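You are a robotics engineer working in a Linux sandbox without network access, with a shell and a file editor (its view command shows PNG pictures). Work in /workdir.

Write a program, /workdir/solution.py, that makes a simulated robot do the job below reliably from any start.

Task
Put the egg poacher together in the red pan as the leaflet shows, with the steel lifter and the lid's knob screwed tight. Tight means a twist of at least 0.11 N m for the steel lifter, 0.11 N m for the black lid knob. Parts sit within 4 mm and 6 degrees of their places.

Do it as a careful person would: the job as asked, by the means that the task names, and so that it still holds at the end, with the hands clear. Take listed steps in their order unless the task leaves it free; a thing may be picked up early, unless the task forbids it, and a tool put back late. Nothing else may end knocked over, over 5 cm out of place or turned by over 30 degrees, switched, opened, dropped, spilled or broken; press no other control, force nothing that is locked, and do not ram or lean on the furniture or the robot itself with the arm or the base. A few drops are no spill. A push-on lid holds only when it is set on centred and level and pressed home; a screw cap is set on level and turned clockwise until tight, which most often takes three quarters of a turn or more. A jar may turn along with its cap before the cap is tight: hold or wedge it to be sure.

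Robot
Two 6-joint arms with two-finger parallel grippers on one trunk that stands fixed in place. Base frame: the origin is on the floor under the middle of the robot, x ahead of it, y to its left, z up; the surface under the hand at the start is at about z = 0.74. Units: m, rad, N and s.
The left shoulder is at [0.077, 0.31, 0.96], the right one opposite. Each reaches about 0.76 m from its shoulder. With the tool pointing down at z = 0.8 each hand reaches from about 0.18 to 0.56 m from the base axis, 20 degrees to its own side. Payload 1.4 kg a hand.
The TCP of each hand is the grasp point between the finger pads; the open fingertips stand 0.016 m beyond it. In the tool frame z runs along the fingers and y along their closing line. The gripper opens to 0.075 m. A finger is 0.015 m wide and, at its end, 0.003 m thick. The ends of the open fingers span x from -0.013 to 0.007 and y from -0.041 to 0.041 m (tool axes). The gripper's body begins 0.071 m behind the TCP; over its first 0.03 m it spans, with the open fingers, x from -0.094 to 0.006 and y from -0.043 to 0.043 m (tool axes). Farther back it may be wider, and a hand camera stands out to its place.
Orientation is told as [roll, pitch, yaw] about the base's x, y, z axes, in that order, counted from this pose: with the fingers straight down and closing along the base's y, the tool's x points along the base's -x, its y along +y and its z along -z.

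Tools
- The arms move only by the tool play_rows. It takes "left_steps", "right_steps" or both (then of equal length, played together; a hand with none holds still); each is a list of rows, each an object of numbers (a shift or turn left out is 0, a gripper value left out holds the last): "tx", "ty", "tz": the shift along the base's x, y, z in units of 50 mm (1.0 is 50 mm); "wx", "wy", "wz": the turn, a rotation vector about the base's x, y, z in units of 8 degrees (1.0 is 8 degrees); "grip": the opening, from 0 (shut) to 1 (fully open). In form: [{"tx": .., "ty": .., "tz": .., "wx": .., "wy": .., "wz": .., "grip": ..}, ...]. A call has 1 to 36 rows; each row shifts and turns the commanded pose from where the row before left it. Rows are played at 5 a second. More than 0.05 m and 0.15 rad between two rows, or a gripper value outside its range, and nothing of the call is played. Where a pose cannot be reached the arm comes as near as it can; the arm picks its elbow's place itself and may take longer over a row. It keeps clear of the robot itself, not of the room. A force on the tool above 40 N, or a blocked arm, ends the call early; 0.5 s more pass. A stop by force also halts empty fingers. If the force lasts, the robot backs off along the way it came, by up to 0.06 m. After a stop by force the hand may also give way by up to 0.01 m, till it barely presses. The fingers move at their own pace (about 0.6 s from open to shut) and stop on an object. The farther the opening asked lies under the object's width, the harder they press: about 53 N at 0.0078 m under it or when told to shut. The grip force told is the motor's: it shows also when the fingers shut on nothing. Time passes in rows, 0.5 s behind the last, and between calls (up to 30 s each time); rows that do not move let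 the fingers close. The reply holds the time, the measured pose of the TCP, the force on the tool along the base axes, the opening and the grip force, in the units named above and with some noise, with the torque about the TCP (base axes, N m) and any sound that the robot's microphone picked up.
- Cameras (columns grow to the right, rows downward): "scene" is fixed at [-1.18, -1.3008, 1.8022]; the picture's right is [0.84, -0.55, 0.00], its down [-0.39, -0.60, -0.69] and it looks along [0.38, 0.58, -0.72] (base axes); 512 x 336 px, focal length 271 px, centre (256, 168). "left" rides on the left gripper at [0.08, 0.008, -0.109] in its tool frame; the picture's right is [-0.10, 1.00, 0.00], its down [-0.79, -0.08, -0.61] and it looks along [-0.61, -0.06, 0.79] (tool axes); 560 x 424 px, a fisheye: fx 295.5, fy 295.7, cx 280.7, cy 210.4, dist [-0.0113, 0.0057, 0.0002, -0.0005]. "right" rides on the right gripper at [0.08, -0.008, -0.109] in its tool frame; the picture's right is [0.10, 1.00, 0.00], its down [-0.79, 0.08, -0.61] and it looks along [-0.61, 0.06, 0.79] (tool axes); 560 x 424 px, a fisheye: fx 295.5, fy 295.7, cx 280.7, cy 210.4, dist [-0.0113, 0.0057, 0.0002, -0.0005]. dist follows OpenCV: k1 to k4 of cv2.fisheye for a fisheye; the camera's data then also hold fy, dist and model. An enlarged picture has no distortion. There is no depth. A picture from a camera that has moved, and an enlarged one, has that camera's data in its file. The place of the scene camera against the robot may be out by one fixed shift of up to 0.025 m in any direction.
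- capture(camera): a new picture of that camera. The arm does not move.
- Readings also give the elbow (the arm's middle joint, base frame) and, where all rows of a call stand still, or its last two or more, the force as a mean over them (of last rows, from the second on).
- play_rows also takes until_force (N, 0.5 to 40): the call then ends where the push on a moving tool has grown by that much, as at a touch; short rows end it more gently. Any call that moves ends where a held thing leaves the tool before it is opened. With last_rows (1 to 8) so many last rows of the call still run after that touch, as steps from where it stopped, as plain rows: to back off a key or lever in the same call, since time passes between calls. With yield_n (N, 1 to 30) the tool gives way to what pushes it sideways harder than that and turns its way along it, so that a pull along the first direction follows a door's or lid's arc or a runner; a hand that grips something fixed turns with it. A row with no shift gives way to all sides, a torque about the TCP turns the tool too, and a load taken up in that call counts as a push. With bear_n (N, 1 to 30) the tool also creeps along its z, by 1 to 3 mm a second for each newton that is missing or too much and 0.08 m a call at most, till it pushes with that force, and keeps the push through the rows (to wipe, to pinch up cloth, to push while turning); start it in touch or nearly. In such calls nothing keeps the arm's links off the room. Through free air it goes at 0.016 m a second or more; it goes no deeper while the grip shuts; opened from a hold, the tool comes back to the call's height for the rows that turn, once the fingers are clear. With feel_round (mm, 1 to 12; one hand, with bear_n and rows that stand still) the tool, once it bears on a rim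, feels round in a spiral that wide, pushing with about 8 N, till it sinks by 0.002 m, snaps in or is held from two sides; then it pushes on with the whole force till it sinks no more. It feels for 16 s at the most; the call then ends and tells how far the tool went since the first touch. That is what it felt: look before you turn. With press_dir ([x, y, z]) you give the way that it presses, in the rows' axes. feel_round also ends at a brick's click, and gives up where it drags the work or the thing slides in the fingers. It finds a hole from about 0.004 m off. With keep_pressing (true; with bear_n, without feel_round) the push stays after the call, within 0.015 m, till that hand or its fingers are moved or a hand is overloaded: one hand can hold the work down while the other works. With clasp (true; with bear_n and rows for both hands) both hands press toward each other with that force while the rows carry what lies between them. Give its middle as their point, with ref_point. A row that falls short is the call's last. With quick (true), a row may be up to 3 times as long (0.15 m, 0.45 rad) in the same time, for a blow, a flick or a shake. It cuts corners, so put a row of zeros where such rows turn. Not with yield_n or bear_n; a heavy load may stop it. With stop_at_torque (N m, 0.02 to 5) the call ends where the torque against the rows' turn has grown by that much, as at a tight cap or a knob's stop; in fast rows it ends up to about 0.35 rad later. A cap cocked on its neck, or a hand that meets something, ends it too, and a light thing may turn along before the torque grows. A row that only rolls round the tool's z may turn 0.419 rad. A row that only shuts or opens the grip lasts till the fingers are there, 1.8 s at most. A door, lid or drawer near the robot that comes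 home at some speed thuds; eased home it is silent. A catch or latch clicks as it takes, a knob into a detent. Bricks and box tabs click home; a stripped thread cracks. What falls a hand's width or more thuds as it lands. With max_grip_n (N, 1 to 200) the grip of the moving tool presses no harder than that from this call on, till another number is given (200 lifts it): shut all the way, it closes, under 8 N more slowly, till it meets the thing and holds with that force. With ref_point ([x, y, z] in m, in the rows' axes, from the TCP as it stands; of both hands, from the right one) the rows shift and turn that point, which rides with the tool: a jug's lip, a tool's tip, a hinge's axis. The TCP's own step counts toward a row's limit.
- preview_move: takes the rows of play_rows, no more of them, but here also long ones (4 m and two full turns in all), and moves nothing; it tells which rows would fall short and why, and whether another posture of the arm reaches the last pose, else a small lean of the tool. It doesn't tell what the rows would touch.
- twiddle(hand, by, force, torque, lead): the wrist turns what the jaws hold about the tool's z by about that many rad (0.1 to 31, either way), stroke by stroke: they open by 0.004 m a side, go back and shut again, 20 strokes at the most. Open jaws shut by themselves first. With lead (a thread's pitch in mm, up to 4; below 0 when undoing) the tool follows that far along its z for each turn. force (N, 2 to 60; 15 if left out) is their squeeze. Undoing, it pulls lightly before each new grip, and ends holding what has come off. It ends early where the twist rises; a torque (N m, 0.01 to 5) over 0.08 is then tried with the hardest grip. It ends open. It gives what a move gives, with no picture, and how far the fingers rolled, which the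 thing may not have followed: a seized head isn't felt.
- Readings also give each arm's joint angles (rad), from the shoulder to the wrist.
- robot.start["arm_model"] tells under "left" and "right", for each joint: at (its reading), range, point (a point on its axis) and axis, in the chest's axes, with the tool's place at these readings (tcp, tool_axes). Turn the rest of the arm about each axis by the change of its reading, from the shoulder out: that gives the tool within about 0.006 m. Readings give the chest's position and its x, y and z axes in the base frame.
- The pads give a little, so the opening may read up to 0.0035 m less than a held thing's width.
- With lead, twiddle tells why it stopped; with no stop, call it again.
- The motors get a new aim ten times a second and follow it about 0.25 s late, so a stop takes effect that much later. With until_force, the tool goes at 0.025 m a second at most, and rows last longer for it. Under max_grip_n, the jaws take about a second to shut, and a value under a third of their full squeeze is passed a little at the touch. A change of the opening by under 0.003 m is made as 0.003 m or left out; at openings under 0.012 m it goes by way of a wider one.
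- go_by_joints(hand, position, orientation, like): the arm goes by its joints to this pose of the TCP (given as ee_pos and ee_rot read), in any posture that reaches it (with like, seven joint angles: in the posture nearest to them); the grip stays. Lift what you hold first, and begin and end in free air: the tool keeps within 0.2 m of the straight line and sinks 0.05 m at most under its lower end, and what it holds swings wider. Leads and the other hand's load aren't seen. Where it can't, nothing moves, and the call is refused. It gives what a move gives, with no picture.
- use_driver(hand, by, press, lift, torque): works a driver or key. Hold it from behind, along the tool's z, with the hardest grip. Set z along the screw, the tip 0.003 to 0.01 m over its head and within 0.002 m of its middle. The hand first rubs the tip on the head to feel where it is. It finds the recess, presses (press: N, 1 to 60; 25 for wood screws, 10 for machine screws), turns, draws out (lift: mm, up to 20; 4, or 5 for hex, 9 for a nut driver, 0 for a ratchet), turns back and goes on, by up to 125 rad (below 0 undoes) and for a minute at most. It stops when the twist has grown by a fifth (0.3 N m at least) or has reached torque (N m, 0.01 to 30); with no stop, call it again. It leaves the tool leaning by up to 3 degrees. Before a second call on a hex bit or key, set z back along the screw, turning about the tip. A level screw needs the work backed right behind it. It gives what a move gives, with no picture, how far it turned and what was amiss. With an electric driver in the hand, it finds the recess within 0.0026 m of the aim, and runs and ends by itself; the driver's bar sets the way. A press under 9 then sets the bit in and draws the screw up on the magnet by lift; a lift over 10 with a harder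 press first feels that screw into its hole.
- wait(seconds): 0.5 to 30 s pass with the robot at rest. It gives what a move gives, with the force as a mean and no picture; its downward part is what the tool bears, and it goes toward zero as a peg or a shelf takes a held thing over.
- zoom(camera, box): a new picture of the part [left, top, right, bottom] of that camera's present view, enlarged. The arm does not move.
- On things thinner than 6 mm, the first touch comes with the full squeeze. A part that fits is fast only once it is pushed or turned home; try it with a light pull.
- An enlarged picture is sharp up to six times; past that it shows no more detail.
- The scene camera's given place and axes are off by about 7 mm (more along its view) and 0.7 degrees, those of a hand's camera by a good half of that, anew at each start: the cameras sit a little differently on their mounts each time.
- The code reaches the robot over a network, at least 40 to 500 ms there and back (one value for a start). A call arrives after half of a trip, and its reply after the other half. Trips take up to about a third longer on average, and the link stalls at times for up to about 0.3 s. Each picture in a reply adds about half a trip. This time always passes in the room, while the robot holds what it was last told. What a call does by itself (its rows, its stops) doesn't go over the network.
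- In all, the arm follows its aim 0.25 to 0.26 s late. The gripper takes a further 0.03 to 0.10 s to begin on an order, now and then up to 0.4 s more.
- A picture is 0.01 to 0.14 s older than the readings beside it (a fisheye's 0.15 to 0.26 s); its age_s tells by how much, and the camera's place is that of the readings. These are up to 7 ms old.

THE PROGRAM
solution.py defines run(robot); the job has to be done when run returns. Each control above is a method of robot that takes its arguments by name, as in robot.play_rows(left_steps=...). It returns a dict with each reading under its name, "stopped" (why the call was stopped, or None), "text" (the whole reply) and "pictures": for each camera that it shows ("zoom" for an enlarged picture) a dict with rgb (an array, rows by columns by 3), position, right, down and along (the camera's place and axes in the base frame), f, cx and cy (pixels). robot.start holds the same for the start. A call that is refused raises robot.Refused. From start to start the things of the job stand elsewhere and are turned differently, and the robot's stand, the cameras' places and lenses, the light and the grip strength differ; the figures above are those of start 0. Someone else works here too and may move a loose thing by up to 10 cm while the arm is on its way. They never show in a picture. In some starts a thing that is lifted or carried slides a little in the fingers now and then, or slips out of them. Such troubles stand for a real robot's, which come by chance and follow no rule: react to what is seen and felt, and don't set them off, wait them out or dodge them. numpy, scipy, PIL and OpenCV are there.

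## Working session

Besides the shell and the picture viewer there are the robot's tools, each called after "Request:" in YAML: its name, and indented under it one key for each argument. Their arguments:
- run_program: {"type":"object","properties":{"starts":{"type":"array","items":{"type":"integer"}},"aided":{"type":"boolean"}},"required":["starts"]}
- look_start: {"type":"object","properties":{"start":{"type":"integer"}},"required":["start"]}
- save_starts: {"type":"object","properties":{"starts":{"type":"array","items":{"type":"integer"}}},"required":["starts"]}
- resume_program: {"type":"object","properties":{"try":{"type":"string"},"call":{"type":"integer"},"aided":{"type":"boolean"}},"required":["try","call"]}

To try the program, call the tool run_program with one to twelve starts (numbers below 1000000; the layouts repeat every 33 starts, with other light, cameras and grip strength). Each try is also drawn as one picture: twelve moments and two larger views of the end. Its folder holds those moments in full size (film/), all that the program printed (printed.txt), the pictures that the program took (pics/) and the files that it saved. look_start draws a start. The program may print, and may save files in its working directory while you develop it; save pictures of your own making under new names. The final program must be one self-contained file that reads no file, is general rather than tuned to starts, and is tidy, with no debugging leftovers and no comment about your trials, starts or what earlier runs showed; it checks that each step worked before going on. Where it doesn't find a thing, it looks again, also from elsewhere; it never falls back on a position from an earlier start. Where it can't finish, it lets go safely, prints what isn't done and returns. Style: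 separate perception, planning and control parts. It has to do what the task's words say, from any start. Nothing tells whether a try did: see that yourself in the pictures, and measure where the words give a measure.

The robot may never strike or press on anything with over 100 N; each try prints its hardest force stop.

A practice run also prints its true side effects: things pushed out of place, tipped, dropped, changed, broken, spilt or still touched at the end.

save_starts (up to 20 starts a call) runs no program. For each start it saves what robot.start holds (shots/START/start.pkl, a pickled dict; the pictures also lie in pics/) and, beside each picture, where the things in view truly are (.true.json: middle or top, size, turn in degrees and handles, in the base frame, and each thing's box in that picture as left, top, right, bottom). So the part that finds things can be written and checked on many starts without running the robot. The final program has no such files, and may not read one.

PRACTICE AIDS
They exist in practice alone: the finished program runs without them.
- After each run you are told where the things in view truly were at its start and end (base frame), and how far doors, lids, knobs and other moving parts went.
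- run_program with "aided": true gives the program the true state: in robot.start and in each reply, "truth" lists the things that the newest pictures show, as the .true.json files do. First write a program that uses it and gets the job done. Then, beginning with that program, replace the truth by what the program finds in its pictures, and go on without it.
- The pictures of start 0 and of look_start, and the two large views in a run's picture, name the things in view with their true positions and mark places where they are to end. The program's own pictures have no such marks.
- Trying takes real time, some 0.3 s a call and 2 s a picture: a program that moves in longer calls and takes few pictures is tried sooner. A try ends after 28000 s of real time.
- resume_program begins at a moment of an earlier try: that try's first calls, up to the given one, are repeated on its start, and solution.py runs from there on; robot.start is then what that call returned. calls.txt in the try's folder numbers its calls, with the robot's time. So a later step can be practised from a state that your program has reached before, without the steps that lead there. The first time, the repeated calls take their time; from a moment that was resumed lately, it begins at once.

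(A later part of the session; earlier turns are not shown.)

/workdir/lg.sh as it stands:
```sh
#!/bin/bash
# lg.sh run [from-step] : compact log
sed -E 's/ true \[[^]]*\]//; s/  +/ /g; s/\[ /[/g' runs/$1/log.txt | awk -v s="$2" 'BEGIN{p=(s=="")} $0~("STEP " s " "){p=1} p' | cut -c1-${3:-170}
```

```bash
cd /workdir && cat src/h_job.py
```

```text
# ======================================================================================
# The job
# ======================================================================================

# Poses of the left hand, mirrored for the right: the pads' place, and yaw and pitch in degrees.
PARKED = (0.28, 0.44, 0.99, 10, 10)
VIEWPOINTS = ((0.36, 0.5, 0.97, 20, 10), (0.555, 0.42, 0.91, 15, 30), (0.525, 0.1, 0.91, -25, 25),
              (0.36, 0.1, 0.97, -100, 10), (0.36, 0.1, 0.97, -30, 10), (0.36, 0.1, 0.97, 40, 10),
              (0.35, 0.2, 0.91, 70, 25), (0.35, 0.2, 0.91, 70, -20), (0.355, 0.2, 0.89, 0, 30),
              (0.25, 0.28, 0.99, 0, -5))
DESCENT = np.array([HOVER, 14 * MM, 1 * MM])  # the heights at which the hand rests on its way to a grasp
PRESS = 10  # N, keeps the plate or the lid from turning along with its screw
TWIST = 0.18  # N m, well above the 0.11 N m that count as tight
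MISHAPS_ALLOWED = 10  # in a row
ATTEMPTS_ALLOWED = 60  # at all steps together


def mirrored(side, x, y, z, yaw, pitch):
    sign = 1 if side == "left" else -1
    return tool_pose((x, sign * y, z), sign * yaw * DEG, pitch * DEG)


@dataclass
class Load:
    hand: Hand
    grip: Grip
    thing: Thing
    held: np.ndarray  # the thing's pose in the tool frame

    @property
    def pose(self):
        return self.hand.pose @ self.held


class Job:
    def __init__(self, robot):
        self.hands = {side: Hand(robot, side) for side in SIDES}
        self.world, self.load = World(), None
        self.active = self.hands["left"]  # the hand that is out over the table, and has to make room for the other
        self.misfits = collections.Counter()  # how often each part has been seen to sit badly
        self.lifted = set()  # what has been put aside to look under it
        self.random, self.mishaps, self.slid = np.random.default_rng(0), 0, np.zeros(3)
        self.calibrated, self.squared, self.cups_checked, self.tight = False, False, False, set()

    @property
    def models(self):
        return {side: hand.model for side, hand in self.hands.items()}

    def carried(self, hand):
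        return [self.load.thing] if self.load and self.load.hand is hand else []

    # ---- Moving and looking ----------------------------------------------------------

    def travel(self, hand, pose, opening=None):
        """Takes a hand to a pose over everything, and a load no higher than need be; the other hand makes room."""
        if self.active not in (None, hand):
            self.park()
        self.active, carried = hand, self.carried(hand)
        widest = hand.opening if carried else FULL_OPENING
        points = [finger_points(hand.opening), finger_points(widest), body_points(widest)]
        points += [transform(self.load.held, thing.shape.sparse) for thing in carried]
        heights = np.maximum(self.world.heights(*carried), TABLE_Z + 0.05 * (not carried))
        path = route(hand.model, heights, hand.q, pose, np.vstack(points))
        hand.follow(path, pace=0.025 if carried else 0.04, opening=opening, rest=2)
        for thing in carried:
            thing.pose = self.load.pose

    def park(self):
        if self.active:
            self.travel(self.active, mirrored(self.active.side, *PARKED))
            self.active = None

    def survey(self):
        """Pictures of the table from all round by the hands that are free; after a mishap, from elsewhere."""
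        views = []
        for side, hand in reversed(self.hands.items()):
            if not self.carried(hand):
                for viewpoint in VIEWPOINTS:
                    change = self.random.uniform((0, -0.03, 0, -20, 0), (0.02, 0.03, 0.02, 20, 5))
                    self.travel(hand, mirrored(side, *viewpoint + change * (self.mishaps > 0)), FULL_OPENING)
                    views.append(hand.capture())
                balance(views[-len(VIEWPOINTS):])
        self.park()
        return views

    def get_bearings(self):
        """Calibrates both arms and finds everything on the table."""
        views = self.survey()
        models, misfit = calibrate(views, self.models)
        if misfit > 2 * MM:
            raise Mishap("the pictures don't agree well enough to calibrate the cameras")
        for side, hand in self.hands.items():
            hand.model = models[side]
        self.world = World()
        self.world.map_all(views)
        if self.mishaps < 2 and any(t.pose is None or t.candidates for t in (self.world.leaflet, *self.world.boards)):
            raise Mishap("the leaflet or a board isn't clearly seen")
        self.calibrated = True
        self.inspect_candidates()

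    def look_round(self):
        """Finds anew where the loose things lie."""
        self.world.update(self.survey(), *[self.load.thing] if self.load else [])
        self.inspect_candidates()

    def look_at(self, thing, sides=SIDES):
        """Takes a free hand to where its camera shows a thing well, and returns that hand."""
        lenses = {side: self.hands[side].lens for side in sides if not self.carried(self.hands[side])}
        side, tool = plan_view(self.world, thing, self.models, lenses, self.random)
        self.travel(self.hands[side], tool, FULL_OPENING)
        return self.hands[side]

    def inspect_candidates(self):
        """Takes a closer look at the things that a survey left in doubt."""
        for thing in self.world.loose():
            while thing.candidates:
                self.world.move(thing, thing.candidates.pop(0))
                if self.world.refind(thing, self.zoom_on(self.look_at(thing), thing, 25 * MM)) > SEEN_WELL + 0.03:
                    thing.candidates = []
                else:
                    self.world.lose(thing, thing.former)

    @staticmethod
    def zoom_on(hand, thing, margin):
        return hand.zoom_on(thing.centre, thing.shape.radius + margin)

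    def measure(self, hand, thing, spread=AT_REST, view=None, least=SEEN_WELL):
        """The thing's pose in an enlarged picture."""
        pose, score = self.world.measure(thing, view or self.zoom_on(hand, thing, 10 * MM), spread)
        thing.suspect = score < least
        if thing.suspect:
            raise Mishap(f"the {thing.shape.name} isn't where it was expected")
        return pose

    def check_surroundings(self, hand, *but):
        """Makes sure that nothing near the hand has been moved."""
        for thing in self.world.doubted(hand.capture(), *but):
            self.world.move(thing, self.measure(hand, thing, least=GLIMPSED if thing.shape in SCREWS else SEEN_WELL))

    # ---- Picking up and setting down -------------------------------------------------

    def planner(self, thing, goals):
        """A planner that, the more has gone wrong, is the more inclined to try other ways."""
        return Planner(self.world, thing, goals, self.models, self.random, np.clip(2.0 * self.mishaps - 2, 0, 8))

    def pick_up(self, planner):
        """Looks at a part from above the planned grasp, plans anew for how it is seen to lie, and takes it."""
        hand, thing = None, planner.thing
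        for look in range(4):
            cost, side, grip, grasp = planner.grasp()
            if not np.isfinite(cost):
                raise Mishap(f"there is no way to take the {thing.shape.name}")
            hand, looked = self.hands[side], hand
            if hand is looked or look == 3:
                break
            above = raised(thing.pose @ grasp, 0.1)
            if thing.shape.large or hand.would_show(above, thing.centre, thing.shape.radius + 5 * MM):
                self.travel(hand, above, FULL_OPENING)
            else:
                self.look_at(thing, [side])
            self.check_surroundings(hand, thing)
            if self.world.refind(thing, self.zoom_on(hand, thing, 20 * MM)) < SEEN_WELL:
                raise Mishap(f"the {thing.shape.name} isn't where it was seen")
        self.take_hold(hand, thing, grip, grasp)
        held = inverse(hand.pose) @ thing.pose
        self.load = Load(hand, grip, thing, shift(-thing.shape.centre(held) * Y) @ held)  # the fingers centre it
        hand.bear(thing.shape.weight)
        hand.glide(backed_off(thing.pose @ grasp, 20 * MM if thing.shape in SCREWS else HOVER), rest=2)
        self.measure_load()

    def take_hold(self, hand, thing, grip, grasp):
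        """Shuts the fingers on a part, after a last look from just above it."""
        self.travel(hand, backed_off(thing.pose @ grasp, HOVER), grip.opening)
        self.world.move(thing, self.measure(hand, thing))
        hand.approach([backed_off(thing.pose @ grasp, distance) for distance in DESCENT])
        hand.squeeze(grip.force)
        if not grip.holds(hand.opening):
            raise Mishap(f"the fingers missed the {thing.shape.name}")

    def measure_load(self):
        """Finds how the part sits between the fingers."""
        hand, thing = self.load.hand, self.load.thing
        if not self.load.grip.holds(hand.opening):
            raise Mishap(f"the {thing.shape.name} has slipped")
        thing.pose = self.load.pose
        held = inverse(hand.pose) @ self.measure(hand, thing, HELD)
        if self.load.grip is GRIPS[CUP][0]:  # the tab lies midway between the fingers, which also tells the turn
            held = held @ spin(Z, -0.4 * place_of(held @ shift(TAB))[1] / (TAB[0] * held[1, 1]))
        self.load.held = held
        thing.pose = self.load.pose

    def aim(self, place, tool):
        """The tool pose near a planned one that brings the part, as it is held now, to a place."""
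        hand, thing = self.load.hand, self.load.thing
        self.measure_load()
        if place.base:
            self.world.move(place.base, self.measure(hand, place.base))
        return spun_like(thing.shape, place.release, tool @ self.load.held) @ inverse(self.load.held)

    def carry_over(self, planner, aside):
        """Carries the load over the best place for it; returns that and the tool pose there.

        If the load has slid in the fingers on the way, the plan is made anew.
        """
        hand, thing = self.load.hand, self.load.thing
        for _ in range(4):
            place, planned = planner.placing(hand.side, self.load.grip, self.load.held, aside)
            self.travel(hand, raised(planned, place.hover + 10 * MM))
            self.check_surroundings(hand, thing)
            tool = self.aim(place, planned)
            change = difference(tool, planned)
            if length(change[:3]) < 15 * MM and length(change[3:]) < 7 * DEG:
                return place, tool
        raise Mishap(f"the {thing.shape.name} keeps sliding in the fingers")

    def set_down(self, planner, aside=False):
        """Sets the load down at the best place and returns that; what doesn't go in there is put aside."""
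        hand, thing = self.load.hand, self.load.thing
        for offset in np.array([(0, 0), (0, 0), (1, 0), (-1, 0), (0, 1), (0, -1)]) * 1.3 * MM:
            place, tool = self.carry_over(planner, aside)
            if place.base:
                hand.approach([raised(tool, place.hover)], within=0.35 * MM)
                tool = self.aim(place, tool)
            target = shift(spin(Z, heading(tool[:3, 0]))[:3, :2] @ offset) @ tool
            if hand.approach(raised(target, np.linspace(place.hover, 2 * MM, 3)), within=0.35 * MM):
                if place.fall or abs(hand.touch_down(target)) < (2.5 if place.base else 8) * MM:
                    self.release(spun_like(thing.shape, place.pose, self.load.pose))
                    return place
            hand.bear(thing.shape.weight)
            hand.withdraw(raised(tool, place.hover + 10 * MM))
            if not place.base:
                raise Mishap(f"something is in the way of the {thing.shape.name}")
        return self.set_down(planner, aside=True)

    def release(self, pose):
        """Opens the hand and takes it up from the part, which is left at a pose."""
        load, self.load = self.load, None
        load.thing.pose = pose
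        load.hand.open_to(load.grip.opening)
        load.hand.glide(backed_off(load.hand.pose, HOVER), rest=2)

    def let_go(self):
        """Sets the load down by touch alone: on free ground if there is some in reach, or else right below."""
        hand, thing = self.load.hand, self.load.thing
        with contextlib.suppress(Mishap):
            _, tool = self.planner(thing, []).placing(hand.side, self.load.grip, self.load.held)
            self.travel(hand, raised(tool, HOVER))
        gap = Relief(self.world.heights(thing)).clearance(self.load.pose[None], thing.shape.sparse, 0)[0]
        with contextlib.suppress(Mishap):
            hand.touch_down(raised(hand.pose, -gap))
        self.release(self.load.pose)

    def misfit(self, hand, thing, place):
        """The step from a place on a base to where the part is seen."""
        view = self.zoom_on(hand, place.base, 0)
        self.world.move(place.base, self.measure(hand, place.base, view=view))
        thing.pose = self.measure(hand, thing, view=view if thing.shape.large else None)
        return difference(thing.pose, spun_like(thing.shape, place.pose, thing.pose))

    def close_enough(self, thing, miss, slack=0.0):
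        """Whether a step from a part's place is small; the bounds near the task's own as attempts fail."""
        slack = min(slack + 0.25 * self.misfits[thing], 1.0)
        reach, angle = (4.5 if thing.shape is LID else 3.2 + 0.6 * slack) * MM, (3.8 + 1.6 * slack) * DEG
        close = length(miss[:3]) < reach and length(miss[3:]) < angle
        self.misfits[thing] += not close
        return close

    def sits(self, hand, thing, place):
        """Whether a part is seen to sit in its place; if so, it is noted as put in."""
        miss = self.misfit(hand, thing, place)
        sunk = np.clip(miss[2], -place.thread, 0)
        miss[2] -= sunk
        if not self.close_enough(thing, miss):
            return False
        self.world.mount(thing, raised(place.pose, sunk))
        return True

    def put_aside(self, thing, away_from):
        places = [p for p in stopovers(self.world, thing, self.random) if apart(p.pose, away_from.pose) > 0.15]
        planner = self.planner(thing, places[:60])
        self.pick_up(planner)
        self.set_down(planner)

    def make_room(self, planner):
        """Clears the pan, puts a neighbour aside or slides the pan away, if a part needs that; True if it did."""
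        world, thing = self.world, planner.thing
        others = [other for other in world.loose(thing, world.pan) if other.pose is not None]
        for other in filter(world.on_pan, others):
            self.put_aside(other, world.pan)
            return True
        covered = overhung(thing, world.pan.pose)
        cost = np.inf if covered else planner.grasp()[0]
        if cost < (np.inf if self.mishaps < 2 else GRAZE):
            return False
        worthwhile = cost - GRAZE / 2
        for other in [] if covered else others:
            if planner.grasp(world.heights(thing, other))[0] < worthwhile:
                self.put_aside(other, thing)
                return True
        handles = [part for part in (world.lid, world.lifter, world.plate) if part in world.assembly]
        return bool(handles) and self.slide_pan(planner, handles[0], worthwhile)

    def slide_pan(self, planner, handle, worthwhile):
        """Slides the pan a little, by a part that is in it, away from a loose part; False if that is no use."""
        world = self.world
        cost, side, grasp, step = plan_slide(planner, handle, self.slid)
        if cost >= worthwhile:
            return False
        hand, grip = self.hands[side], GRIPS[handle.shape][0]
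        self.take_hold(hand, handle, grip, grasp)
        start = hand.pose
        self.slid += step
        hand.drag(shift(step) @ start)
        world.move(handle, shift(place_of(hand.pose) - place_of(start)) @ handle.pose)
        hand.open_to(grip.opening)
        hand.glide(backed_off(hand.pose, HOVER), rest=2)
        world.move(handle, self.measure(hand, handle))
        world.assembly.pop(world.lid, None)  # it has to be seen to sit well again
        self.look_round()
        return True

    def put_in(self, planner):
        """Brings a part to one of its goals, if need be by stopovers, and checks that it sits there."""
        thing = planner.thing
        nearest = min(planner.goals, key=lambda place: apart(place.pose, thing.pose))
        if self.load and self.load.thing is not thing:
            self.let_go()
        if not self.load:
            there = apart(nearest.pose, thing.pose) < 8 * MM and self.sits(self.look_at(thing), thing, nearest)
            if there or self.make_room(planner):
                return
        for _ in range(7):
            if not self.load:
                self.pick_up(planner)
            hand, place = self.load.hand, self.set_down(planner)
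            if place in planner.goals and self.sits(hand, thing, place):
                return
        raise Mishap(f"the {thing.shape.name} doesn't come to sit in its place")

    # ---- Screwing --------------------------------------------------------------------

    def hover_over(self, screw, base):
        """Takes the hand that can best turn a screw over it; returns the hand and its stroke round the screw."""
        side, stroke = plan_strokes(self.world, screw, self.models)
        hand, above = self.hands[side], raised(stroke[len(stroke) // 2], HOVER)
        self.travel(hand, shift(place_of(screw.pose)) @ above, GRIPS[screw.shape][0].opening)
        self.world.move(base, self.measure(hand, base))
        self.follow_screw(hand, screw)
        return hand, stroke

    def follow_screw(self, hand, screw):
        """Notes how far a screw has sunk, and how it has shifted with all that it stands on."""
        pose = self.measure(hand, screw)
        self.world.mount(screw, raised(screw.pose, pose[2, 3] - screw.pose[2, 3]))
        self.world.move(screw, pose)

    @staticmethod
    def grip_head(hand, screw, path):
        """Turns the open fingers round a screw's head along a path of grasps, and shuts them on it."""
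        tools = shift(place_of(screw.pose)) @ path
        if hand.pose[2, 3] > tools[0, 2, 3] + HOVER / 2:
            hand.approach(raised(tools[0], DESCENT))
        if len(tools) > 1:
            hand.follow(np.r_[[hand.q], hand.model.joints(tools)])
            hand.settle(tools[-1], within=0.8 * MM)
        hand.squeeze(200)
        if not GRIPS[screw.shape][0].holds(hand.opening):
            raise Mishap(f"the fingers missed the {screw.shape.name}")

    def tighten(self, screw):
        """Turns a screw in, stroke by stroke, till a fresh grip can't turn it any farther."""
        seat, = seats(self.world, screw)
        hand, stroke = self.hover_over(screw, seat.base)
        reached, pan = len(stroke) // 2, self.world.pan.centre
        for count in range(1, int(9 * 2 * np.pi / STROKE_STEP / len(stroke)) + 2):
            self.grip_head(hand, screw, stroke[reached::-1])
            start = hand.pose
            hand.bear(-PRESS)
            free = hand.follow(hand.model.joints(shift(place_of(screw.pose)) @ stroke), rest=2, stop_at_torque=TWIST)
            turned = np.pi / 2 - wrap(yaw_of(hand.pose) - yaw_of(start) + np.pi / 2)
            hand.bear(0.0)
            hand.open_to(GRIPS[screw.shape][0].opening)
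            reached = int(np.clip(round(turned / STROKE_STEP), 0, len(stroke) - 1))
            if not free and turned < 20 * DEG:
                break
            if count % 3 == 0:
                self.follow_screw(hand, screw)
        else:
            raise Mishap(f"the {screw.shape.name} doesn't come tight")
        hand.glide(raised(hand.pose, HOVER), rest=2)
        if self.misfit(hand, screw, seat)[2] + seat.thread > 2 * MM:
            raise Mishap(f"the {screw.shape.name} sticks before it is home")
        self.world.mount(screw, raised(seat.pose, -seat.thread))
        self.slid += self.world.pan.centre - pan
        self.tight.add(screw)

    def square_plate(self):
        """Turns the plate back by its tight lifter, as far as it has turned in the pan.

        Returns the hand that has last looked at the pan, and the pan's pose as that saw it.
        """
        world = self.world
        for _ in range(5):
            hand = self.look_at(world.pan)
            view = self.zoom_on(hand, world.pan, 5 * MM)
            pan = self.measure(hand, world.pan, view=view)
            world.move(world.pan, pan)
            world.move(world.plate, self.measure(hand, world.plate, view=view))
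            skew = wrap(yaw_of(world.plate.pose) - yaw_of(pan), PLATE.period)
            if abs(skew) < (2.5 if self.squared else 1.5) * DEG:
                self.squared = True
                return hand, pan
            hand, stroke = self.hover_over(world.lifter, world.plate)
            half, axis = len(stroke) // 2, shift(place_of(world.lifter.pose))
            self.grip_head(hand, world.lifter, stroke[half:half + 1])
            turn = spin(Z, np.clip(-skew, -half * STROKE_STEP, half * STROKE_STEP))
            hand.approach([axis @ turn @ inverse(axis) @ hand.pose], within=1 * MM)
            hand.open_to(GRIPS[LIFTER][0].opening)
            hand.glide(raised(hand.pose, HOVER))
            world.move(world.plate, world.plate.pose @ turn)
        raise Mishap("the cup plate doesn't turn into its place")

    # ---- The steps -------------------------------------------------------------------

    def require(self, *things):
        for thing in things:
            if thing.pose is None:
                raise Mishap(f"the {thing.shape.name} isn't to be seen")

    def fit_part(self, thing):
        self.require(thing)
        self.put_in(self.planner(thing, seats(self.world, thing)))

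    def fit_cup(self):
        """Puts in a cup that lies in the way on the pan, or else the one that is easiest to bring to a free hole."""
        world = self.world
        cups = [cup for cup in world.cups if cup not in world.assembly]
        cups = [self.load.thing] if self.load and self.load.thing in cups else cups
        self.require(*cups)
        in_the_way = list(filter(world.on_pan, cups))
        goals = seats(world, cups[0]) if in_the_way else awkward_first(world, cups[0], self.models)
        self.put_in(min((self.planner(cup, goals) for cup in in_the_way or cups), key=lambda p: p.grasp()[0]))

    def check_cups(self):
        """Looks over the plate and all cups before the lid covers them; a cup that is off has to go in again."""
        world = self.world
        hand, pan = self.square_plate()
        seen = {}
        for cup in world.cups:
            del world.assembly[cup]
            place = min(seats(world, cup), key=lambda seat: apart(seat.pose, cup.pose))
            seen[cup] = self.measure(hand, cup)
            if not self.close_enough(cup, difference(seen[cup], place.pose), slack=0.5):
                cup.pose = seen[cup]
                return
            world.mount(cup, place.pose)
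        world.move(world.pan, pan)
        for cup, pose in seen.items():
            world.mount(cup, pose)
        self.cups_checked = True

    def to_do(self):
        """The steps that are still to be taken, in the leaflet's order: each one's name and method."""
        world, fitted, call = self.world, self.world.assembly, functools.partial
        steps = [(self.calibrated, "find the parts", self.get_bearings),
                 (world.plate in fitted, "put the cup plate into the pan", call(self.fit_part, world.plate)),
                 (world.lifter in fitted, "set the steel lifter on its stud", call(self.fit_part, world.lifter)),
                 (world.lifter in self.tight, "screw the steel lifter tight", call(self.tighten, world.lifter)),
                 (self.squared, "square the cup plate in the pan", self.square_plate),
                 *[(cup in fitted, "put a cup in", self.fit_cup) for cup in world.cups],
                 (self.cups_checked, "check the cups", self.check_cups),
                 (world.lid in fitted, "put the lid on", call(self.fit_part, world.lid)),
                 (world.knob in fitted, "set the knob on its stud", call(self.fit_part, world.knob)),
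                 (world.knob in self.tight, "screw the knob tight", call(self.tighten, world.knob))]
        return [(name, method) for done, name, method in steps if not done]

    def get_clear(self, keep_load):
        """Takes the hands away from whatever they were at; a part that has left the fingers counts as lost."""
        hand = self.load.hand if self.load else self.active
        if hand:
            hand.step([], rest=2)
            if self.load and not self.load.grip.holds(hand.opening):
                self.world.lose(self.load.thing, self.load.pose)
                self.load = None
            if not self.load:
                hand.bear(0.0)
                hand.open_to(hand.opening + 14 * MM * (hand.reading("grip_force") > 3))
            if hand is self.active:
                hand.glide(backed_off(hand.pose, 0.05))
        if self.load and not keep_load:
            self.let_go()
        self.park()

    def recover(self):
        """After a mishap: gets the hands clear and looks over the table anew."""
        world = self.world
        self.get_clear(keep_load=self.mishaps < 2)
        if self.calibrated:
            for screw in (world.lifter, world.knob):
                if screw in world.assembly and screw.pose is not None:
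                    if screw.pose[2, 3] > seats(world, screw)[0].pose[2, 3] - 1.5 * MM:
                        del world.assembly[screw]  # its thread hasn't taken, so it may have come off
            self.look_round()

    def uncover_lifter(self):
        """Takes away what the lifter lies under, or may: it drops through the plate's holes and rolls under rims."""
        world, lifter = self.world, self.world.lifter
        lost = lifter.pose is None and lifter.former is not None
        if lost:
            in_pan = self.mishaps > 1 and apart(lifter.former, world.pan.pose) < 0.16
        else:
            in_pan = lifter.pose is not None and world.on_pan(lifter) and lifter.centre[2] < TABLE_Z + LEDGE - 10 * MM
        covers = [cup for cup in world.cups if lost and self.mishaps > 2 and cup.pose is not None
                  and cup not in self.lifted and apart(cup.pose, lifter.former) < 0.3]
        if in_pan:
            self.require(world.plate)
        if in_pan and world.on_pan(world.plate):
            self.look_under(world.plate, world.pan)
        elif covers:
            cup = min(covers, key=lambda cover: apart(cover.pose, lifter.former))
            self.look_under(cup, cup)
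        if in_pan or covers:
            self.require(lifter)

    def look_under(self, cover, spot):
        """Puts a thing aside and looks for the lifter, most closely where another thing, or that one, has stood."""
        centre = spot.centre
        self.world.assembly.pop(cover, None)
        self.lifted.add(cover)
        self.put_aside(cover, spot)
        self.world.lose(self.world.lifter, shift(centre))
        self.look_round()

    def take_step(self):
        """Takes the next step; unless it has been looked for several times in vain, nothing may be missing."""
        if self.mishaps:
            self.recover()
        if self.calibrated:
            self.require(self.world.pan)
            self.uncover_lifter()
            if self.mishaps < 3:
                self.require(*self.world.loose())
        self.to_do()[0][1]()

    def work(self):
        for _ in range(ATTEMPTS_ALLOWED):
            if not self.to_do() or self.mishaps > MISHAPS_ALLOWED:
                return
            try:
                self.take_step()
                self.mishaps = 0
            except (Mishap, ValueError, cv2.error) as mishap:  # the latter two come of a useless picture
                print(f"Mishap: {mishap}.")
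                self.mishaps += 1


def run(robot):
    job = Job(robot)
    try:
        job.work()
    finally:
        with contextlib.suppress(Mishap):
            job.get_clear(keep_load=False)
        left = [name for name, _ in job.to_do()]
        print(f"Not done: {'; '.join(left)}." if left else "The egg poacher is put together.")
```

```bash
cd /workdir && ls runs | tail -12; ./lg.sh 044_149 2>/dev/null | head -5; ls runs/044* -d
```

```text
042_start145
042_start146
042_start147
043_start147
044_start148
044_start149
044_start150
044_start151
044_start152
044_start153
044_start154
044_start155
runs/044_start148
runs/044_start149
runs/044_start150
runs/044_start151
runs/044_start152
runs/044_start153
runs/044_start154
runs/044_start155
```

```bash
cd /workdir && cat src/f_plan.py src/g_control.py
```

```text
# ======================================================================================
# Planning
# ======================================================================================

def finger_points(opening):
    """Points on the lower part of both fingers, in the tool frame."""
    points = []
    for z in np.r_[16:-9:-4, -9:-41:-7.7]:
        near, far, thick = (np.interp(-z, -FINGER[:, 0], FINGER[:, k]) for k in (1, 2, 3))
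        across = np.linspace(near, far, 5 if z > -10 else 8)
        points.append(lattice(across, np.outer((1, -1), opening / 2 / MM + np.array([0, thick])).ravel(), (z,)))
    return np.vstack(points) * MM


def body_points(opening):
    """Points on the rest of the hand: the fingers' heels, the body, the camera and the wrist."""
    wide = max(45, opening / 2 / MM + 25)
    blocks = (((-46, -wide, -54), (8, wide, -42)), ((-94, -wide, -100), (9, wide, -54)),
              ((-94, -68, -170), (9, 68, -100)), ((10, -20, -135), (90, 20, -102)),
              ((90, -20, -135), (102, 20, -116)), ((-90, -45, -215), (2, 45, -170)))
    return np.vstack([Block(low, high, 20).surface(22 * MM) for low, high in blocks])


class Relief:
    """How high things stand over each cell of the map."""

    def __init__(self, heights):
        self.heights, self._widened = heights.astype(np.float32), {}

    def clearance(self, poses, points, margin):
        """For each pose, how far its points stay above everything that lies within a margin of them."""
        if margin not in self._widened:
            size = 1 + 2 * round(margin / MAP_STEP)
            disc = cv2.getStructuringElement(cv2.MORPH_ELLIPSE, (size + 2, size + 2))[1:-1, 1:-1]
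            self._widened[margin] = cv2.dilate(self.heights, disc.copy())
        gaps, points = [np.zeros(0)], np.float32(np.c_[points, np.ones(len(points))].T)
        cells = (poses[:, :2] - MAP[0, 0, :2, None] * np.eye(4)[3]) / MAP_STEP
        to_map = np.float32([cells[:, 0], cells[:, 1], poses[:, 2]])
        for k in range(0, len(poses), 500):
            rows, columns, z = (part @ points for part in to_map[:, k:k + 500])
            below = cv2.remap(self._widened[margin], columns, rows, cv2.INTER_NEAREST, borderMode=cv2.BORDER_REPLICATE)
            gaps.append((z - below).min(-1))
        return np.concatenate(gaps)


def strain(q):
    """A cost for joint angles that are awkward for the arm."""
    return 25 * (np.clip(q[:, 2], 1.2, 2.4) - q[:, 2]) ** 2 + q[:, 4] ** 2 + 0.3 * q[:, 5] ** 2


def route(model, heights, start, goal, points):
    """Joint angles that take the tool from the angles start to the pose goal, as low as is safe for its points.

    The way rises over what stands below it in ramps of 45 degrees.
    """
    relief, end = Relief(heights), model.nearest_joints(goal, 0.75)
    line = model.tool(np.linspace(start, end, 40))
    altitudes = np.minimum(line[:, 2, 3], line[[0, -1], 2, 3].max())
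    ramps = np.maximum(apart(line[:, None], line) - 15 * MM, 0)
    for _ in range(30):
        across = model.nearest_joints(raised(line, altitudes - line[:, 2, 3]), 0.75)
        lacking = 16 * MM - relief.clearance(model.tool(across), points, 20 * MM)
        if lacking.max() < 1 * MM:
            return np.r_[np.linspace(start, across[0], 8), across, np.linspace(across[-1], end, 8)]
        needed = np.minimum(altitudes + np.minimum(lacking, 0.02), 1.12) * (lacking > 0)
        altitudes = np.maximum(altitudes, (needed - ramps).max(1))
    raise Mishap("there is no free way for the hand")


def plan_view(world, thing, models, lenses, random):
    """The side and the tool pose from which a hand's camera has a good view of the whole of a thing."""
    points, relief, options = transform(thing.pose, 1.1 * thing.shape.sparse[::5]), Relief(world.heights()), []
    others, hand = world.heights(thing), np.r_[finger_points(FULL_OPENING), body_points(FULL_OPENING)]
    yaw, pitch, distance, row = lattice(np.arange(-120, 121, 15) * DEG, np.arange(-20, 51, 10) * DEG,
                                        (0.2, 0.25, 0.3, 0.35), (-0.4, -0.25, -0.1)).T
    for side, lens in lenses.items():
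        model, turns = models[side], tool_pose(0 * Z, yaw, pitch)
        cameras = turns @ model.mount
        sight = np.einsum("nij,nj->ni", cameras[:, :3, :3], unit(Z + np.outer(row, Y)))
        tools = shift(thing.centre - sight * distance[:, None] - place_of(cameras)) @ turns
        q, shown = model.joints(tools), lens.sees(transform(lens.tool @ inverse(tools), points)).mean(1)
        cost = 15 * np.sqrt(1 - shown) + 8 * distance + 6 * (np.arccos(-sight[:, 2]) - 20 * DEG) ** 2 + strain(q) \
            + 0.4 * random.random(len(q))
        if not thing.shape.large:
            rays = points[::4, None] - sight[:, None, None] * np.array([[0.02], [0.035], [0.05], [0.08]])
            cost += 5 * (rays[..., 2] < others[map_cells(rays)]).any(-1).mean(-1)
        cost[(leeway(q) < 0.1) | (q[:, 2] < 0.8) | (tools[:, 0, 3] < 0.22)
             | (relief.clearance(tools, hand, 20 * MM) < 30 * MM)] = np.inf
        options.append((cost.min(), side, tools[cost.argmin()]))
    cost, side, tool = min(options, key=lambda option: option[0])
    if not np.isfinite(cost):
        raise Mishap(f"no camera gets near the {thing.shape.name}")
    return side, tool


# ---- Grasps --------------------------------------------------------------------------

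def tips_at(r, z):
    """The pads' place, for each pitch, that keeps the fingertips at a height."""
    return lambda pitch: np.outer(z + 5 * np.cos(pitch) + 7.4 * abs(np.sin(pitch)), Z) + r * X


def pads_at(z):
    return lambda pitch: np.outer(np.full(len(pitch), z), Z)


def pads_past(z):
    """The pads' place, for each pitch, that takes a head at z deep between the fingers, upright or lying."""
    def pads(pitch):
        depth = np.interp(abs(pitch), np.array([40, 45, 60, 90, 120]) * DEG, (9, 0, 0, 3, 0))
        return z * Z + depth * (np.sin(pitch) * X - np.cos(pitch) * Z)
    return pads


class Grip:
    """A way to hold a part, given in mm and degrees, with its tool poses in the part's frame.

    The poses have a row for each pitch and a column for each turn about the part's axis.
    A roll of 90 closes the fingers along that axis. The play is how far off centre the open
    fingers can come down on the part as it lies on its side.
    """

    def __init__(self, pads, width, opening, force, pitches, turns=range(0, 360, 15), roll=0, play=5.5, cost=0.0):
        self.width, self.opening, self.play = width * MM, opening * MM, play * MM
        self.force, self.cost = force, cost
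        pitches, turns = np.array(pitches)[:, None] * DEG, np.array(turns) * DEG
        leant = spin(X, roll * DEG) @ tool_pose(0 * Z, 0, pitches)
        self.poses = shift(pads(pitches)[:, None] * MM) @ spin(Z, turns) @ leant
        self.fingers, self.body = finger_points(self.opening), body_points(self.opening)

    def holds(self, opening):
        return abs(opening - self.width) < 2.5 * MM + 0.12 * self.width


ANY_PITCH, FROM_ABOVE, FROM_BELOW = range(-180, 180, 5), range(-30, 51, 5), np.r_[-180:-115:5, 120:180:5]
GRIPS = {
    PLATE: [Grip(tips_at(0, 4.1), 4.5, 22, 200, FROM_ABOVE)],
    LID: [Grip(tips_at(0, 31), 4.5, 22, 200, FROM_ABOVE)],
    LIFTER: [Grip(pads_past(25), 22.5, 38, 200, ANY_PITCH, play=8.5),
             Grip(pads_at(8), 16.5, 31, 200, FROM_BELOW, cost=2),
             Grip(pads_at(17), 32.5, 47, 200, [0], range(0, 360, 5), roll=90, cost=2)],
    KNOB: [Grip(pads_past(27), 38, 55, 200, ANY_PITCH, play=8.5),
           Grip(pads_at(8), 22, 35, 200, FROM_BELOW, cost=1),
           Grip(pads_at(17), 32.5, 53, 30, [0], range(0, 360, 5), roll=90, cost=4)],
    CUP: [Grip(tips_at(25.5, 32.5), 15, 27, 20, FROM_ABOVE, turns=(0, 180)),
          Grip(pads_at(28), 63, 75, 10, range(-180, 180, 5), range(0, 360, 10), cost=8),
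          Grip(pads_at(12), 49, 75, 10, FROM_BELOW, cost=8)],
}
HOVER = 35 * MM
STROKE_STEP = 5 * DEG


def backed_off(tools, distance):
    """The tool poses moved upward without a shift along the fingers' closing line."""
    closing = tools[..., :3, 1]
    return shift(distance * unit(Z - closing * closing[..., 2:])) @ tools


def upright_frame(shape, pose):
    """The pose, for a round part turned about its axis so that its y lies level."""
    axis = axis_of(pose)
    return pose if shape.period else shift(place_of(pose)) @ spin(Z, heading(axis)) @ spin(Y, tilt(pose))


class Rater:
    """Rates tool poses by how easily an arm reaches them and by how much room the hand has there."""

    def __init__(self, heights, models):
        beside_trunk = (abs(MAP[..., 1]) < 0.4) * np.select([MAP[..., 0] < 0.12, MAP[..., 0] < 0.15], [1.1, 0.86])
        self.relief, self.models = Relief(np.maximum(heights, beside_trunk)), models

    def rate(self, side, grip, tools, graze=np.inf):
        """The cost of each of an array of tool poses; infinite where it can't be used.

        graze is the cost of fingers that come so close to something that they may touch it.
        """
        costs = np.full(tools.shape[:-2], np.inf)
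        index = np.argwhere((tools[..., 2, 2] < -np.cos(56 * DEG)) & (abs(tools[..., 2, 1]) < np.sin(32 * DEG)))
        q = self.models[side].joints(tools[tuple(index.T)])
        reached = (leeway(q) > 0.1) & (q[:, 2] > 0.68)
        index, q = index[reached], q[reached]
        poses = tools[tuple(index.T)]
        cost = strain(q) + grip.cost + 4 * (1 + poses[:, 2, 2]) + 8 * poses[:, 2, 1] ** 2
        hover = backed_off(poses, HOVER)
        q = self.models[side].joints(hover)
        cost[(leeway(q) < 0.07) | (q[:, 2] < 0.55)] = np.inf
        for at, points, margin, gap, penalty in (
                (poses, grip.fingers, 2, 1, graze), (poses, grip.fingers, 0, -1, np.inf),
                (poses, grip.body, 12, 3, graze), (poses, grip.body, 6, 1, np.inf), (hover, grip.fingers, 4, 1, np.inf),
                (poses, grip.fingers, 4, 1, 3), (poses, grip.fingers, 8, 1, 1), (poses, grip.body, 20, 10, 1.5)):
            left = np.flatnonzero(np.isfinite(cost))
            cost[left[self.relief.clearance(at[left], points, margin * MM) < gap * MM]] += penalty
        costs[tuple(index.T)] = cost
        return costs


# ---- From where a part lies to where it belongs --------------------------------------

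@dataclass(eq=False)
class Place:
    """Where a part can be set down: on a base, relative to that, or else on the table."""
    local: np.ndarray
    hover: float = 15 * MM  # how far above it the part is still free of everything
    base: Thing = None
    cost: float = 0.0
    fall: float = 0.0  # how far above it the part is let go
    thread: float = 0.0  # how far down the part is screwed from there

    @property
    def pose(self):
        return self.local if self.base is None else levelled(self.base.pose) @ self.local

    @property
    def release(self):
        return raised(self.pose, self.fall)


HOP = 8  # the cost of picking a part up once more
GRAZE = 100  # the cost of a grasp at which the hand may touch something else
SLIDE_ALLOWED = 37 * MM  # how far the pan may get from where it stood
LENIENCE = np.r_[[0 * Z], circle(around(4)) + Z] * 1.2 * MM  # a part in the hand may go where it all but fits


def stopovers(world, thing, random):
    """Random places on free, flat ground, at which a part can be left to take it again otherwise."""
    shape, ground = thing.shape, world.ground()
    flat = (cv2.morphologyEx(ground, cv2.MORPH_GRADIENT, np.ones((3, 3))) < 3 * MM) & erode(world.table, 21)
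    free = (world.heights(thing) - ground < 3 * MM) & (length((MAP - world.pan.centre)[..., :2]) > 0.09)
    flat, free, inside = (ndimage.distance_transform_edt(mask, MAP_STEP) for mask in (flat, free, world.table))
    near = np.minimum(*(length((MAP - base)[..., :2]) for base in ARM_BASE.values())) < 0.55
    cells = np.argwhere((flat > 0.7 * shape.radius + 15 * MM) & (free > shape.radius + 15 * MM) & near)
    places = []
    for i, j in random.permutation(cells)[:{PLATE: 60, LID: 120}.get(shape, 300)]:
        lean = 0 if random.random() < 0.55 or len(shape.tilts) == 1 else shape.tilts[1]
        roll = random.uniform(-lean, lean) if shape is CUP else 0.0
        turn = spin(Z, random.uniform(0, 2 * np.pi)) @ spin(Y, lean) @ spin(Z, roll)
        pose = shape.resting(MAP[i, j] + ground[i, j] * Z, turn)
        risk = 3 * (lean > 0) + 3 * abs(roll) + 3 * np.exp((shape.radius - free[i, j]) / 0.033) \
            + 10 * np.exp(-inside[i, j] / 0.1)
        places.append(Place(pose, cost=8 * (apart(pose, thing.pose) + apart(pose, world.pan.pose)) + risk))
    return places


class Planner:
    """Chooses the grasps and stopovers that bring a part to one of its goals at the least cost."""

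    def __init__(self, world, thing, goals, models, random, whim=0.0):
        self.world, self.thing, self.shape, self.goals = world, thing, thing.shape, goals
        self.random, self.whim = random.integers(1 << 30), whim
        self.rater = Rater(world.heights(thing), models)
        self.places = goals + stopovers(world, thing, random)
        self.releases = np.array([place.release for place in self.places])
        self.ways = list(itertools.product(SIDES, GRIPS[thing.shape]))
        at = {way: self._pooled(self._place_costs(*way, way[1].poses)) for way in self.ways}
        self.rest = np.array([place.cost if place in goals else np.inf for place in self.places])
        for _ in range(5):
            self.onward = {way: (at[way] + self.rest[:, None, None]).min(0) for way in self.ways}
            from_there = np.min([(at[way] + self.onward[way]).min((1, 2)) for way in self.ways], 0)
            self.rest[len(goals):] = (HOP + from_there + [place.cost for place in self.places])[len(goals):]

    def _pooled(self, costs):
        """For a round part, the turn about its axis is free each time."""
        return costs if self.shape.period else costs.min(-1, keepdims=True)

    def _place_costs(self, side, grip, grasps):
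        """The cost of each grasp at each place; a screw is set on its stud with the hand about upright."""
        batches = np.array_split(self.releases[:, None, None], 1 + len(self.places) * grasps.size // 2_000_000)
        costs = np.concatenate([self.rater.rate(side, grip, releases @ grasps) for releases in batches])
        pitch = np.arctan2(-grasps[..., 2, 0], -grasps[..., 2, 2])
        threaded = [place.thread > 0 for place in self.places]
        costs[threaded] += np.where(abs(pitch - 13 * DEG) < 26 * DEG, 8 * (pitch - 20 * DEG) ** 2, np.inf)
        return costs

    def _compromises(self):
        """How a grasp may be changed to get at a part that has fallen over.

        Each row has a skew in degrees, a shift along the part in mm, one across it as a share of the
        grip's play, and by how many mm the fingers stop short.
        """
        lean = np.sin(tilt(self.thing.pose))
        if self.shape in SCREWS and lean > 0.9:
            return lattice((0, 10, -10, 20, -20), (0, 4.5, -4.5), (0, 1, -1), [0])
        return lattice([0], [0], [0], (0, 3, 6, 9) if self.shape is CUP and lean > 0.3 else [0])

    def grasp(self, heights=None):
        """The best way to pick the part up: its cost, the side, the grip and the tool pose in the part's frame.

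        With heights, it is for surroundings that are changed so.
        """
        pose, rater = self.thing.pose, self.rater if heights is None else Rater(heights, self.rater.models)
        frame, options, random = upright_frame(self.shape, pose), [], np.random.default_rng(self.random)
        sunk = np.clip(-Relief(self.world.ground()).clearance(frame[None], self.shape.sparse, 0)[0], 0, 3 * MM)
        for (side, grip), (skew, along, across, short) in itertools.product(self.ways, self._compromises()):
            pads = shift(place_of(frame @ grip.poses @ shift(PAD)))
            tools = pads @ spin(Z, skew * DEG) @ inverse(pads) @ frame @ grip.poses
            tools = tools @ shift(across * grip.play * Y - short * MM * Z)
            tools = shift(along * MM * np.cross(Z, tools[..., :3, 1]) + sunk * Z) @ tools
            costs = rater.rate(side, grip, tools, GRAZE) + self.onward[side, grip]
            costs += (skew / 5) ** 2 + 3 * abs(along) + 40 * abs(across) + 5 * short
            costs += self.whim * (random.random() + random.random(costs.shape[1]))
            best = np.unravel_index(costs.argmin(), costs.shape)
            options.append((costs[best], side, grip, inverse(pose) @ raised(tools[best], -sunk)))
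        return min(options, key=lambda option: option[0])

    def placing(self, side, grip, held, aside=False):
        """The best place for the part as it sits in the hand, or the best stopover, and the tool pose there."""
        grasps = spin(Z, around(1 if self.shape.period else 36)[None]) @ inverse(held)
        if not self.shape.period:
            grasps = spin(Z, -heading(inverse(held)[:3, 1]) + np.pi / 2) @ grasps
        costs = self._place_costs(side, grip, shift(LENIENCE)[:, None] @ grasps).min(1)
        costs += np.minimum(self.rest, 1000)[:, None]
        costs[:len(self.goals) * aside] = np.inf
        if not np.isfinite(costs.min(initial=np.inf)):
            raise Mishap(f"there is no place for the {self.shape.name} as it is held")
        place, turn = np.unravel_index(costs.argmin(), costs.shape)
        return self.places[place], self.releases[place] @ grasps[0, turn]


def plan_strokes(world, screw, models):
    """The side and the tool poses, in the screw's frame, of the best clockwise stroke on its head."""
    grip, rater, options = GRIPS[screw.shape][0], Rater(world.heights(screw), models), []
    pitches, turns = np.arange(0, 41, 5) * DEG, np.arange(0, 2 * np.pi - 1e-6, STROKE_STEP)
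    grasps = tool_pose(place_of(grip.poses[0, 0] @ shift(PAD)), turns, pitches[:, None])
    for side in SIDES:
        costs = rater.rate(side, grip, shift(place_of(screw.pose)) @ grasps)
        for count in range(7, 30, 2):
            worst = ndimage.maximum_filter1d(costs, count, mode="wrap") + 120 / count
            pitch, turn = np.unravel_index(worst.argmin(), worst.shape)
            clockwise = (turn + count // 2 - np.arange(count)) % len(turns)
            options.append((worst[pitch, turn], side, grasps[pitch, clockwise]))
    cost, side, stroke = min(options, key=lambda option: option[0])
    if not np.isfinite(cost):
        raise Mishap(f"no hand can turn the {screw.shape.name}")
    return side, stroke


def overhung(thing, pan):
    """Whether a part lies so close under the rim or a handle of a pan that it can't be lifted straight up."""
    points = transform(pan, PAN.cloud[length(PAN.cloud[:, :2]) > 90 * MM])
    relief = Relief(piled(np.zeros(MAP.shape[:2]), points))
    return not thing.shape.large and relief.clearance(thing.pose[None], thing.shape.sparse, 4 * MM)[0] < -20 * MM


def plan_slide(planner, handle, slid):
    """How to slide the pan by a handle so that a part beside it can be taken: the cost, side, grasp and shift.

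    Together with the shift by which it has been slid so far, the pan stays near its place.
    It may push small parts along, but nothing else.
    """
    world, models, grip = planner.world, planner.rater.models, GRIPS[handle.shape][0]
    here, there = Rater(world.heights(handle), models), Rater(world.heights(planner.thing, *world.assembly), models)
    firm = Relief(world.heights(*world.assembly, *world.cups, world.lifter, world.knob))
    tools, options = handle.pose @ grip.poses, [(np.inf, None, None, None)]
    for way in circle(heading(world.pan.centre - planner.thing.centre) + np.arange(-90, 91, 15) * DEG):
        step = way * (30 if length(slid + 30 * MM * way) < SLIDE_ALLOWED else 20) * MM
        pan = shift(step) @ world.pan.pose
        gaps = [relief.clearance(pan[None], PAN.sparse, 4 * MM)[0] for relief in (firm, there.relief)]
        if length(slid + step) < SLIDE_ALLOWED and gaps[0] > -4 * MM and not overhung(planner.thing, pan):
            after = planner.grasp(piled(there.relief.heights, transform(pan, PAN.cloud)))[0] + 30 * (gaps[1] < -4 * MM)
            for side in SIDES:
                costs = here.rate(side, grip, tools) + there.rate(side, grip, shift(step) @ tools) + after
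                options.append((costs.min(), side, grip.poses.reshape(-1, 4, 4)[costs.argmin()], step))
    return min(options, key=lambda option: option[0])


def seats(world, thing):
    """The places where a part belongs. The screwed parts stop short of them, where their threads begin."""
    if thing is world.plate:
        skew = yaw_of(world.pan.pose) - yaw_of(thing.pose)
        return [Place(shift(LEDGE * Z) @ spin(Z, a), 36 * MM, world.pan, abs(wrap(skew + a))) for a in around(4)]
    if thing is world.lifter:
        return [Place(shift((PLATE_TOP + 7 * MM) * Z), 13 * MM, world.plate, thread=7 * MM)]
    if thing is world.lid:
        return [Place(shift((RIM - LID_LIP) * Z), 18 * MM, world.pan)]
    if thing is world.knob:
        return [Place(shift((LID_TOP + 3 * MM) * Z), 17 * MM, world.lid, thread=3 * MM)]
    places = [Place(seat, 35 * MM - fall, world.plate, cost, fall)
              for seat in CUP_SEATS for cost, fall in ((0, 0), (4, 9 * MM))]
    taken = [cup.pose for cup in world.cups if cup in world.assembly and cup is not thing]
    return [place for place in places if all(apart(place.pose, pose) > 0.02 for pose in taken)]


def awkward_first(world, cup, models):
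    """The holes that a cup held by its tab can hardly reach, if there are any: they need their neighbours empty."""
    places, rater, grip = seats(world, cup), Rater(world.heights(cup), models), GRIPS[CUP][0]
    easy = [p for p in places if min(rater.rate(side, grip, p.release @ grip.poses).min() for side in SIDES) < 9]
    return [p for p in places if all(apart(p.pose, other.pose) > 0.02 for other in easy)] or places


# ======================================================================================
# Control
# ======================================================================================

ROW_KEYS = ("tx", "ty", "tz", "wx", "wy", "wz")
ROW_UNITS = np.repeat([0.05, 8 * DEG], 3)
ROWS_IN_A_CALL = 36


class Hand:
    """One arm with its gripper and camera, told where the tool is truly to go."""

    def __init__(self, robot, side):
        self.robot, self.side, self.reply = robot, side, robot.start
        picture = robot.start["pictures"][side]
        self.model = ArmModel(side, inverse(self.read_pose) @ given_pose(picture))
        self.lens = View(picture, self.model, self.opening)
        self.push = 0.0  # the upward force that the arm is set to exert

    def reading(self, name):
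        return np.array(self.reply[f"{self.side}_{name}"], float)

    @property
    def read_pose(self):
        turn = Rotation.from_euler("xyz", self.reading("ee_rot")).as_rotvec()
        return shift(self.reading("ee_pos")) @ rotate(turn) @ TOOL_DOWN

    @property
    def q(self):
        return joints_for(self.side, self.read_pose)

    @property
    def pose(self):
        return self.model.tool(self.q)

    @property
    def opening(self):
        return float(self.reading("grip_width"))

    @property
    def force(self):
        """The force on the tool beyond the one that it is set to bear."""
        return self.reading("ft_force") + self.push * Z

    def ask(self, control, **arguments):
        try:
            return control(**arguments)
        except self.robot.Refused as refusal:
            raise Mishap(f"the robot refused a call: {refusal}") from refusal

    def play(self, rows, **options):
        """Plays rows; False if the torque asked for ended them. Any other early end is a mishap."""
        self.reply = self.ask(self.robot.play_rows, **{f"{self.side}_steps": rows}, **options)
        stopped = self.reply["stopped"]
        if stopped:
            self.push = 0.0
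        if stopped and not ("stop_at_torque" in options and "torque grew" in stopped):
            raise Mishap(stopped)
        return not stopped

    def step(self, steps, opening=None, rest=1, **options):
        """Takes steps of the pose, a row for each, and rests for some rows."""
        rows = [dict(zip(ROW_KEYS, row)) for row in (np.reshape(steps, (-1, 6)) / ROW_UNITS).tolist()] + [{}] * rest
        if opening is not None:
            rows[0] = dict(rows[0], grip=opening / FULL_OPENING)
        return all(self.play(rows[k:k + ROWS_IN_A_CALL], **options) for k in range(0, len(rows), ROWS_IN_A_CALL))

    def _aims(self, q, push):
        return forward(self.side, q + give(self.side, q, push * Z))

    def follow(self, path, pace=0.04, **options):
        """Goes along a finely divided path of joint angles, easing in and out; pace is the longest row."""
        aims = self._aims(path, self.push)
        steps = difference(aims[1:], aims[:-1])
        effort = np.maximum(length(steps[:, :3]) / pace, length(steps[:, 3:]) / min(0.13, 8 * pace))
        progress = np.r_[0, np.cumsum(effort + 1e-9)]
        count = int(progress[-1]) + 3
        speeds = np.minimum(np.minimum(np.arange(count), np.arange(count)[::-1]) + 1, 3)
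        marks = np.r_[0, np.cumsum(speeds)] / speeds.sum() * progress[-1]
        aims = self._aims(np.stack([np.interp(marks, progress, joint) for joint in path.T], -1), self.push)
        return self.step(difference(aims[1:], aims[:-1]), **options)

    def glide(self, pose, pace=0.008, **options):
        """Goes to a pose in a straight line, or as near as the arm easily reaches."""
        line = nudged(self.pose, np.linspace(0, difference(pose, self.pose), 20))
        self.follow(np.r_[[self.q], self.model.nearest_joints(line[1:], 0.55)], pace, **options)

    def settle(self, pose, within=0.5 * MM):
        """Makes up for friction and sag till the tool rests at the pose, or bears on something."""
        for _ in range(8):
            miss = difference(pose, self.pose)
            level, height, turn = length(miss[:2]) > within, abs(miss[2]) > 2 * within, length(miss[3:]) > 0.6 * DEG
            if not (level or height or turn) or length(self.force) > 4.5:
                break
            self.step([np.clip(miss * np.repeat([level, height, turn], [2, 1, 3]), -0.02, 0.02)])

    def approach(self, poses, within=0.5 * MM):
        """Goes from pose to pose, and comes to rest exactly at each; False if something holds it up."""
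        for pose in poses:
            self.glide(pose)
            self.settle(pose, within)
            if self.pose[2, 3] - pose[2, 3] > 4 * MM and self.force[2] > 4.5:
                return False
        return True

    def withdraw(self, pose):
        """Goes up to a pose from where it presses on something, though the soft arm has to unbend first."""
        for _ in range(4):
            self.glide(pose, rest=2)
            if pose[2, 3] - self.pose[2, 3] < 4 * MM:
                break

    def drag(self, pose):
        """Goes to a pose against friction, and takes the strain off the soft arm there."""
        lag = np.zeros(6)
        for _ in range(3):
            self.glide(pose, pace=0.004, rest=2)
            lag += difference(pose, self.pose)
        self.step([-lag / 3] * 3, rest=2)

    def touch_down(self, pose):
        """Lowers what is held to a pose and leaves its weight there; returns how far above the pose it rests."""
        self.glide(pose, pace=0.003)
        self.bear(-1.5)
        height = self.pose[2, 3] - pose[2, 3]
        self.bear(0.0)
        return height

    def bear(self, push):
        """Sets the soft arm to exert a purely upward force: to carry a weight or, below zero, to press."""
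        change = difference(self._aims(self.q, push), self._aims(self.q, self.push))
        count = int(abs(push - self.push) / 3) + 1
        if push != self.push:
            self.push = push
            self.step([change / count] * count)

    def open_to(self, opening):
        self.play([{"grip": min(1.0, opening / FULL_OPENING)}])

    def squeeze(self, force):
        self.play([{"grip": 0.0}, {}, {}], max_grip_n=force)

    def would_show(self, pose, centre, radius):
        """Whether the camera has the whole of a ball in sight with the tool at a pose."""
        points = centre + radius * np.r_[circle(around(8)), [Z, -Z]]
        return self.lens.sees(transform(self.lens.tool @ inverse(pose), points)).all()

    def capture(self):
        reply = self.ask(self.robot.capture, camera=self.side)
        return View(reply["pictures"][self.side], self.model, self.opening)

    def zoom_on(self, centre, radius):
        """An enlarged picture of a ball."""
        camera = self.pose @ self.model.mount
        size = np.array(self.lens.rgb.shape[1::-1])
        half = np.clip(self.lens.f * radius / length(centre - place_of(camera)), 47, size[1] // 2)
        middle = np.clip(self.lens.project(centre, camera), half, size - half)
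        box = [int(edge) for edge in np.r_[middle - half, middle + half]]
        reply = self.ask(self.robot.zoom, camera=self.side, box=box)
        return View(reply["pictures"]["zoom"], self.model, self.opening)
```

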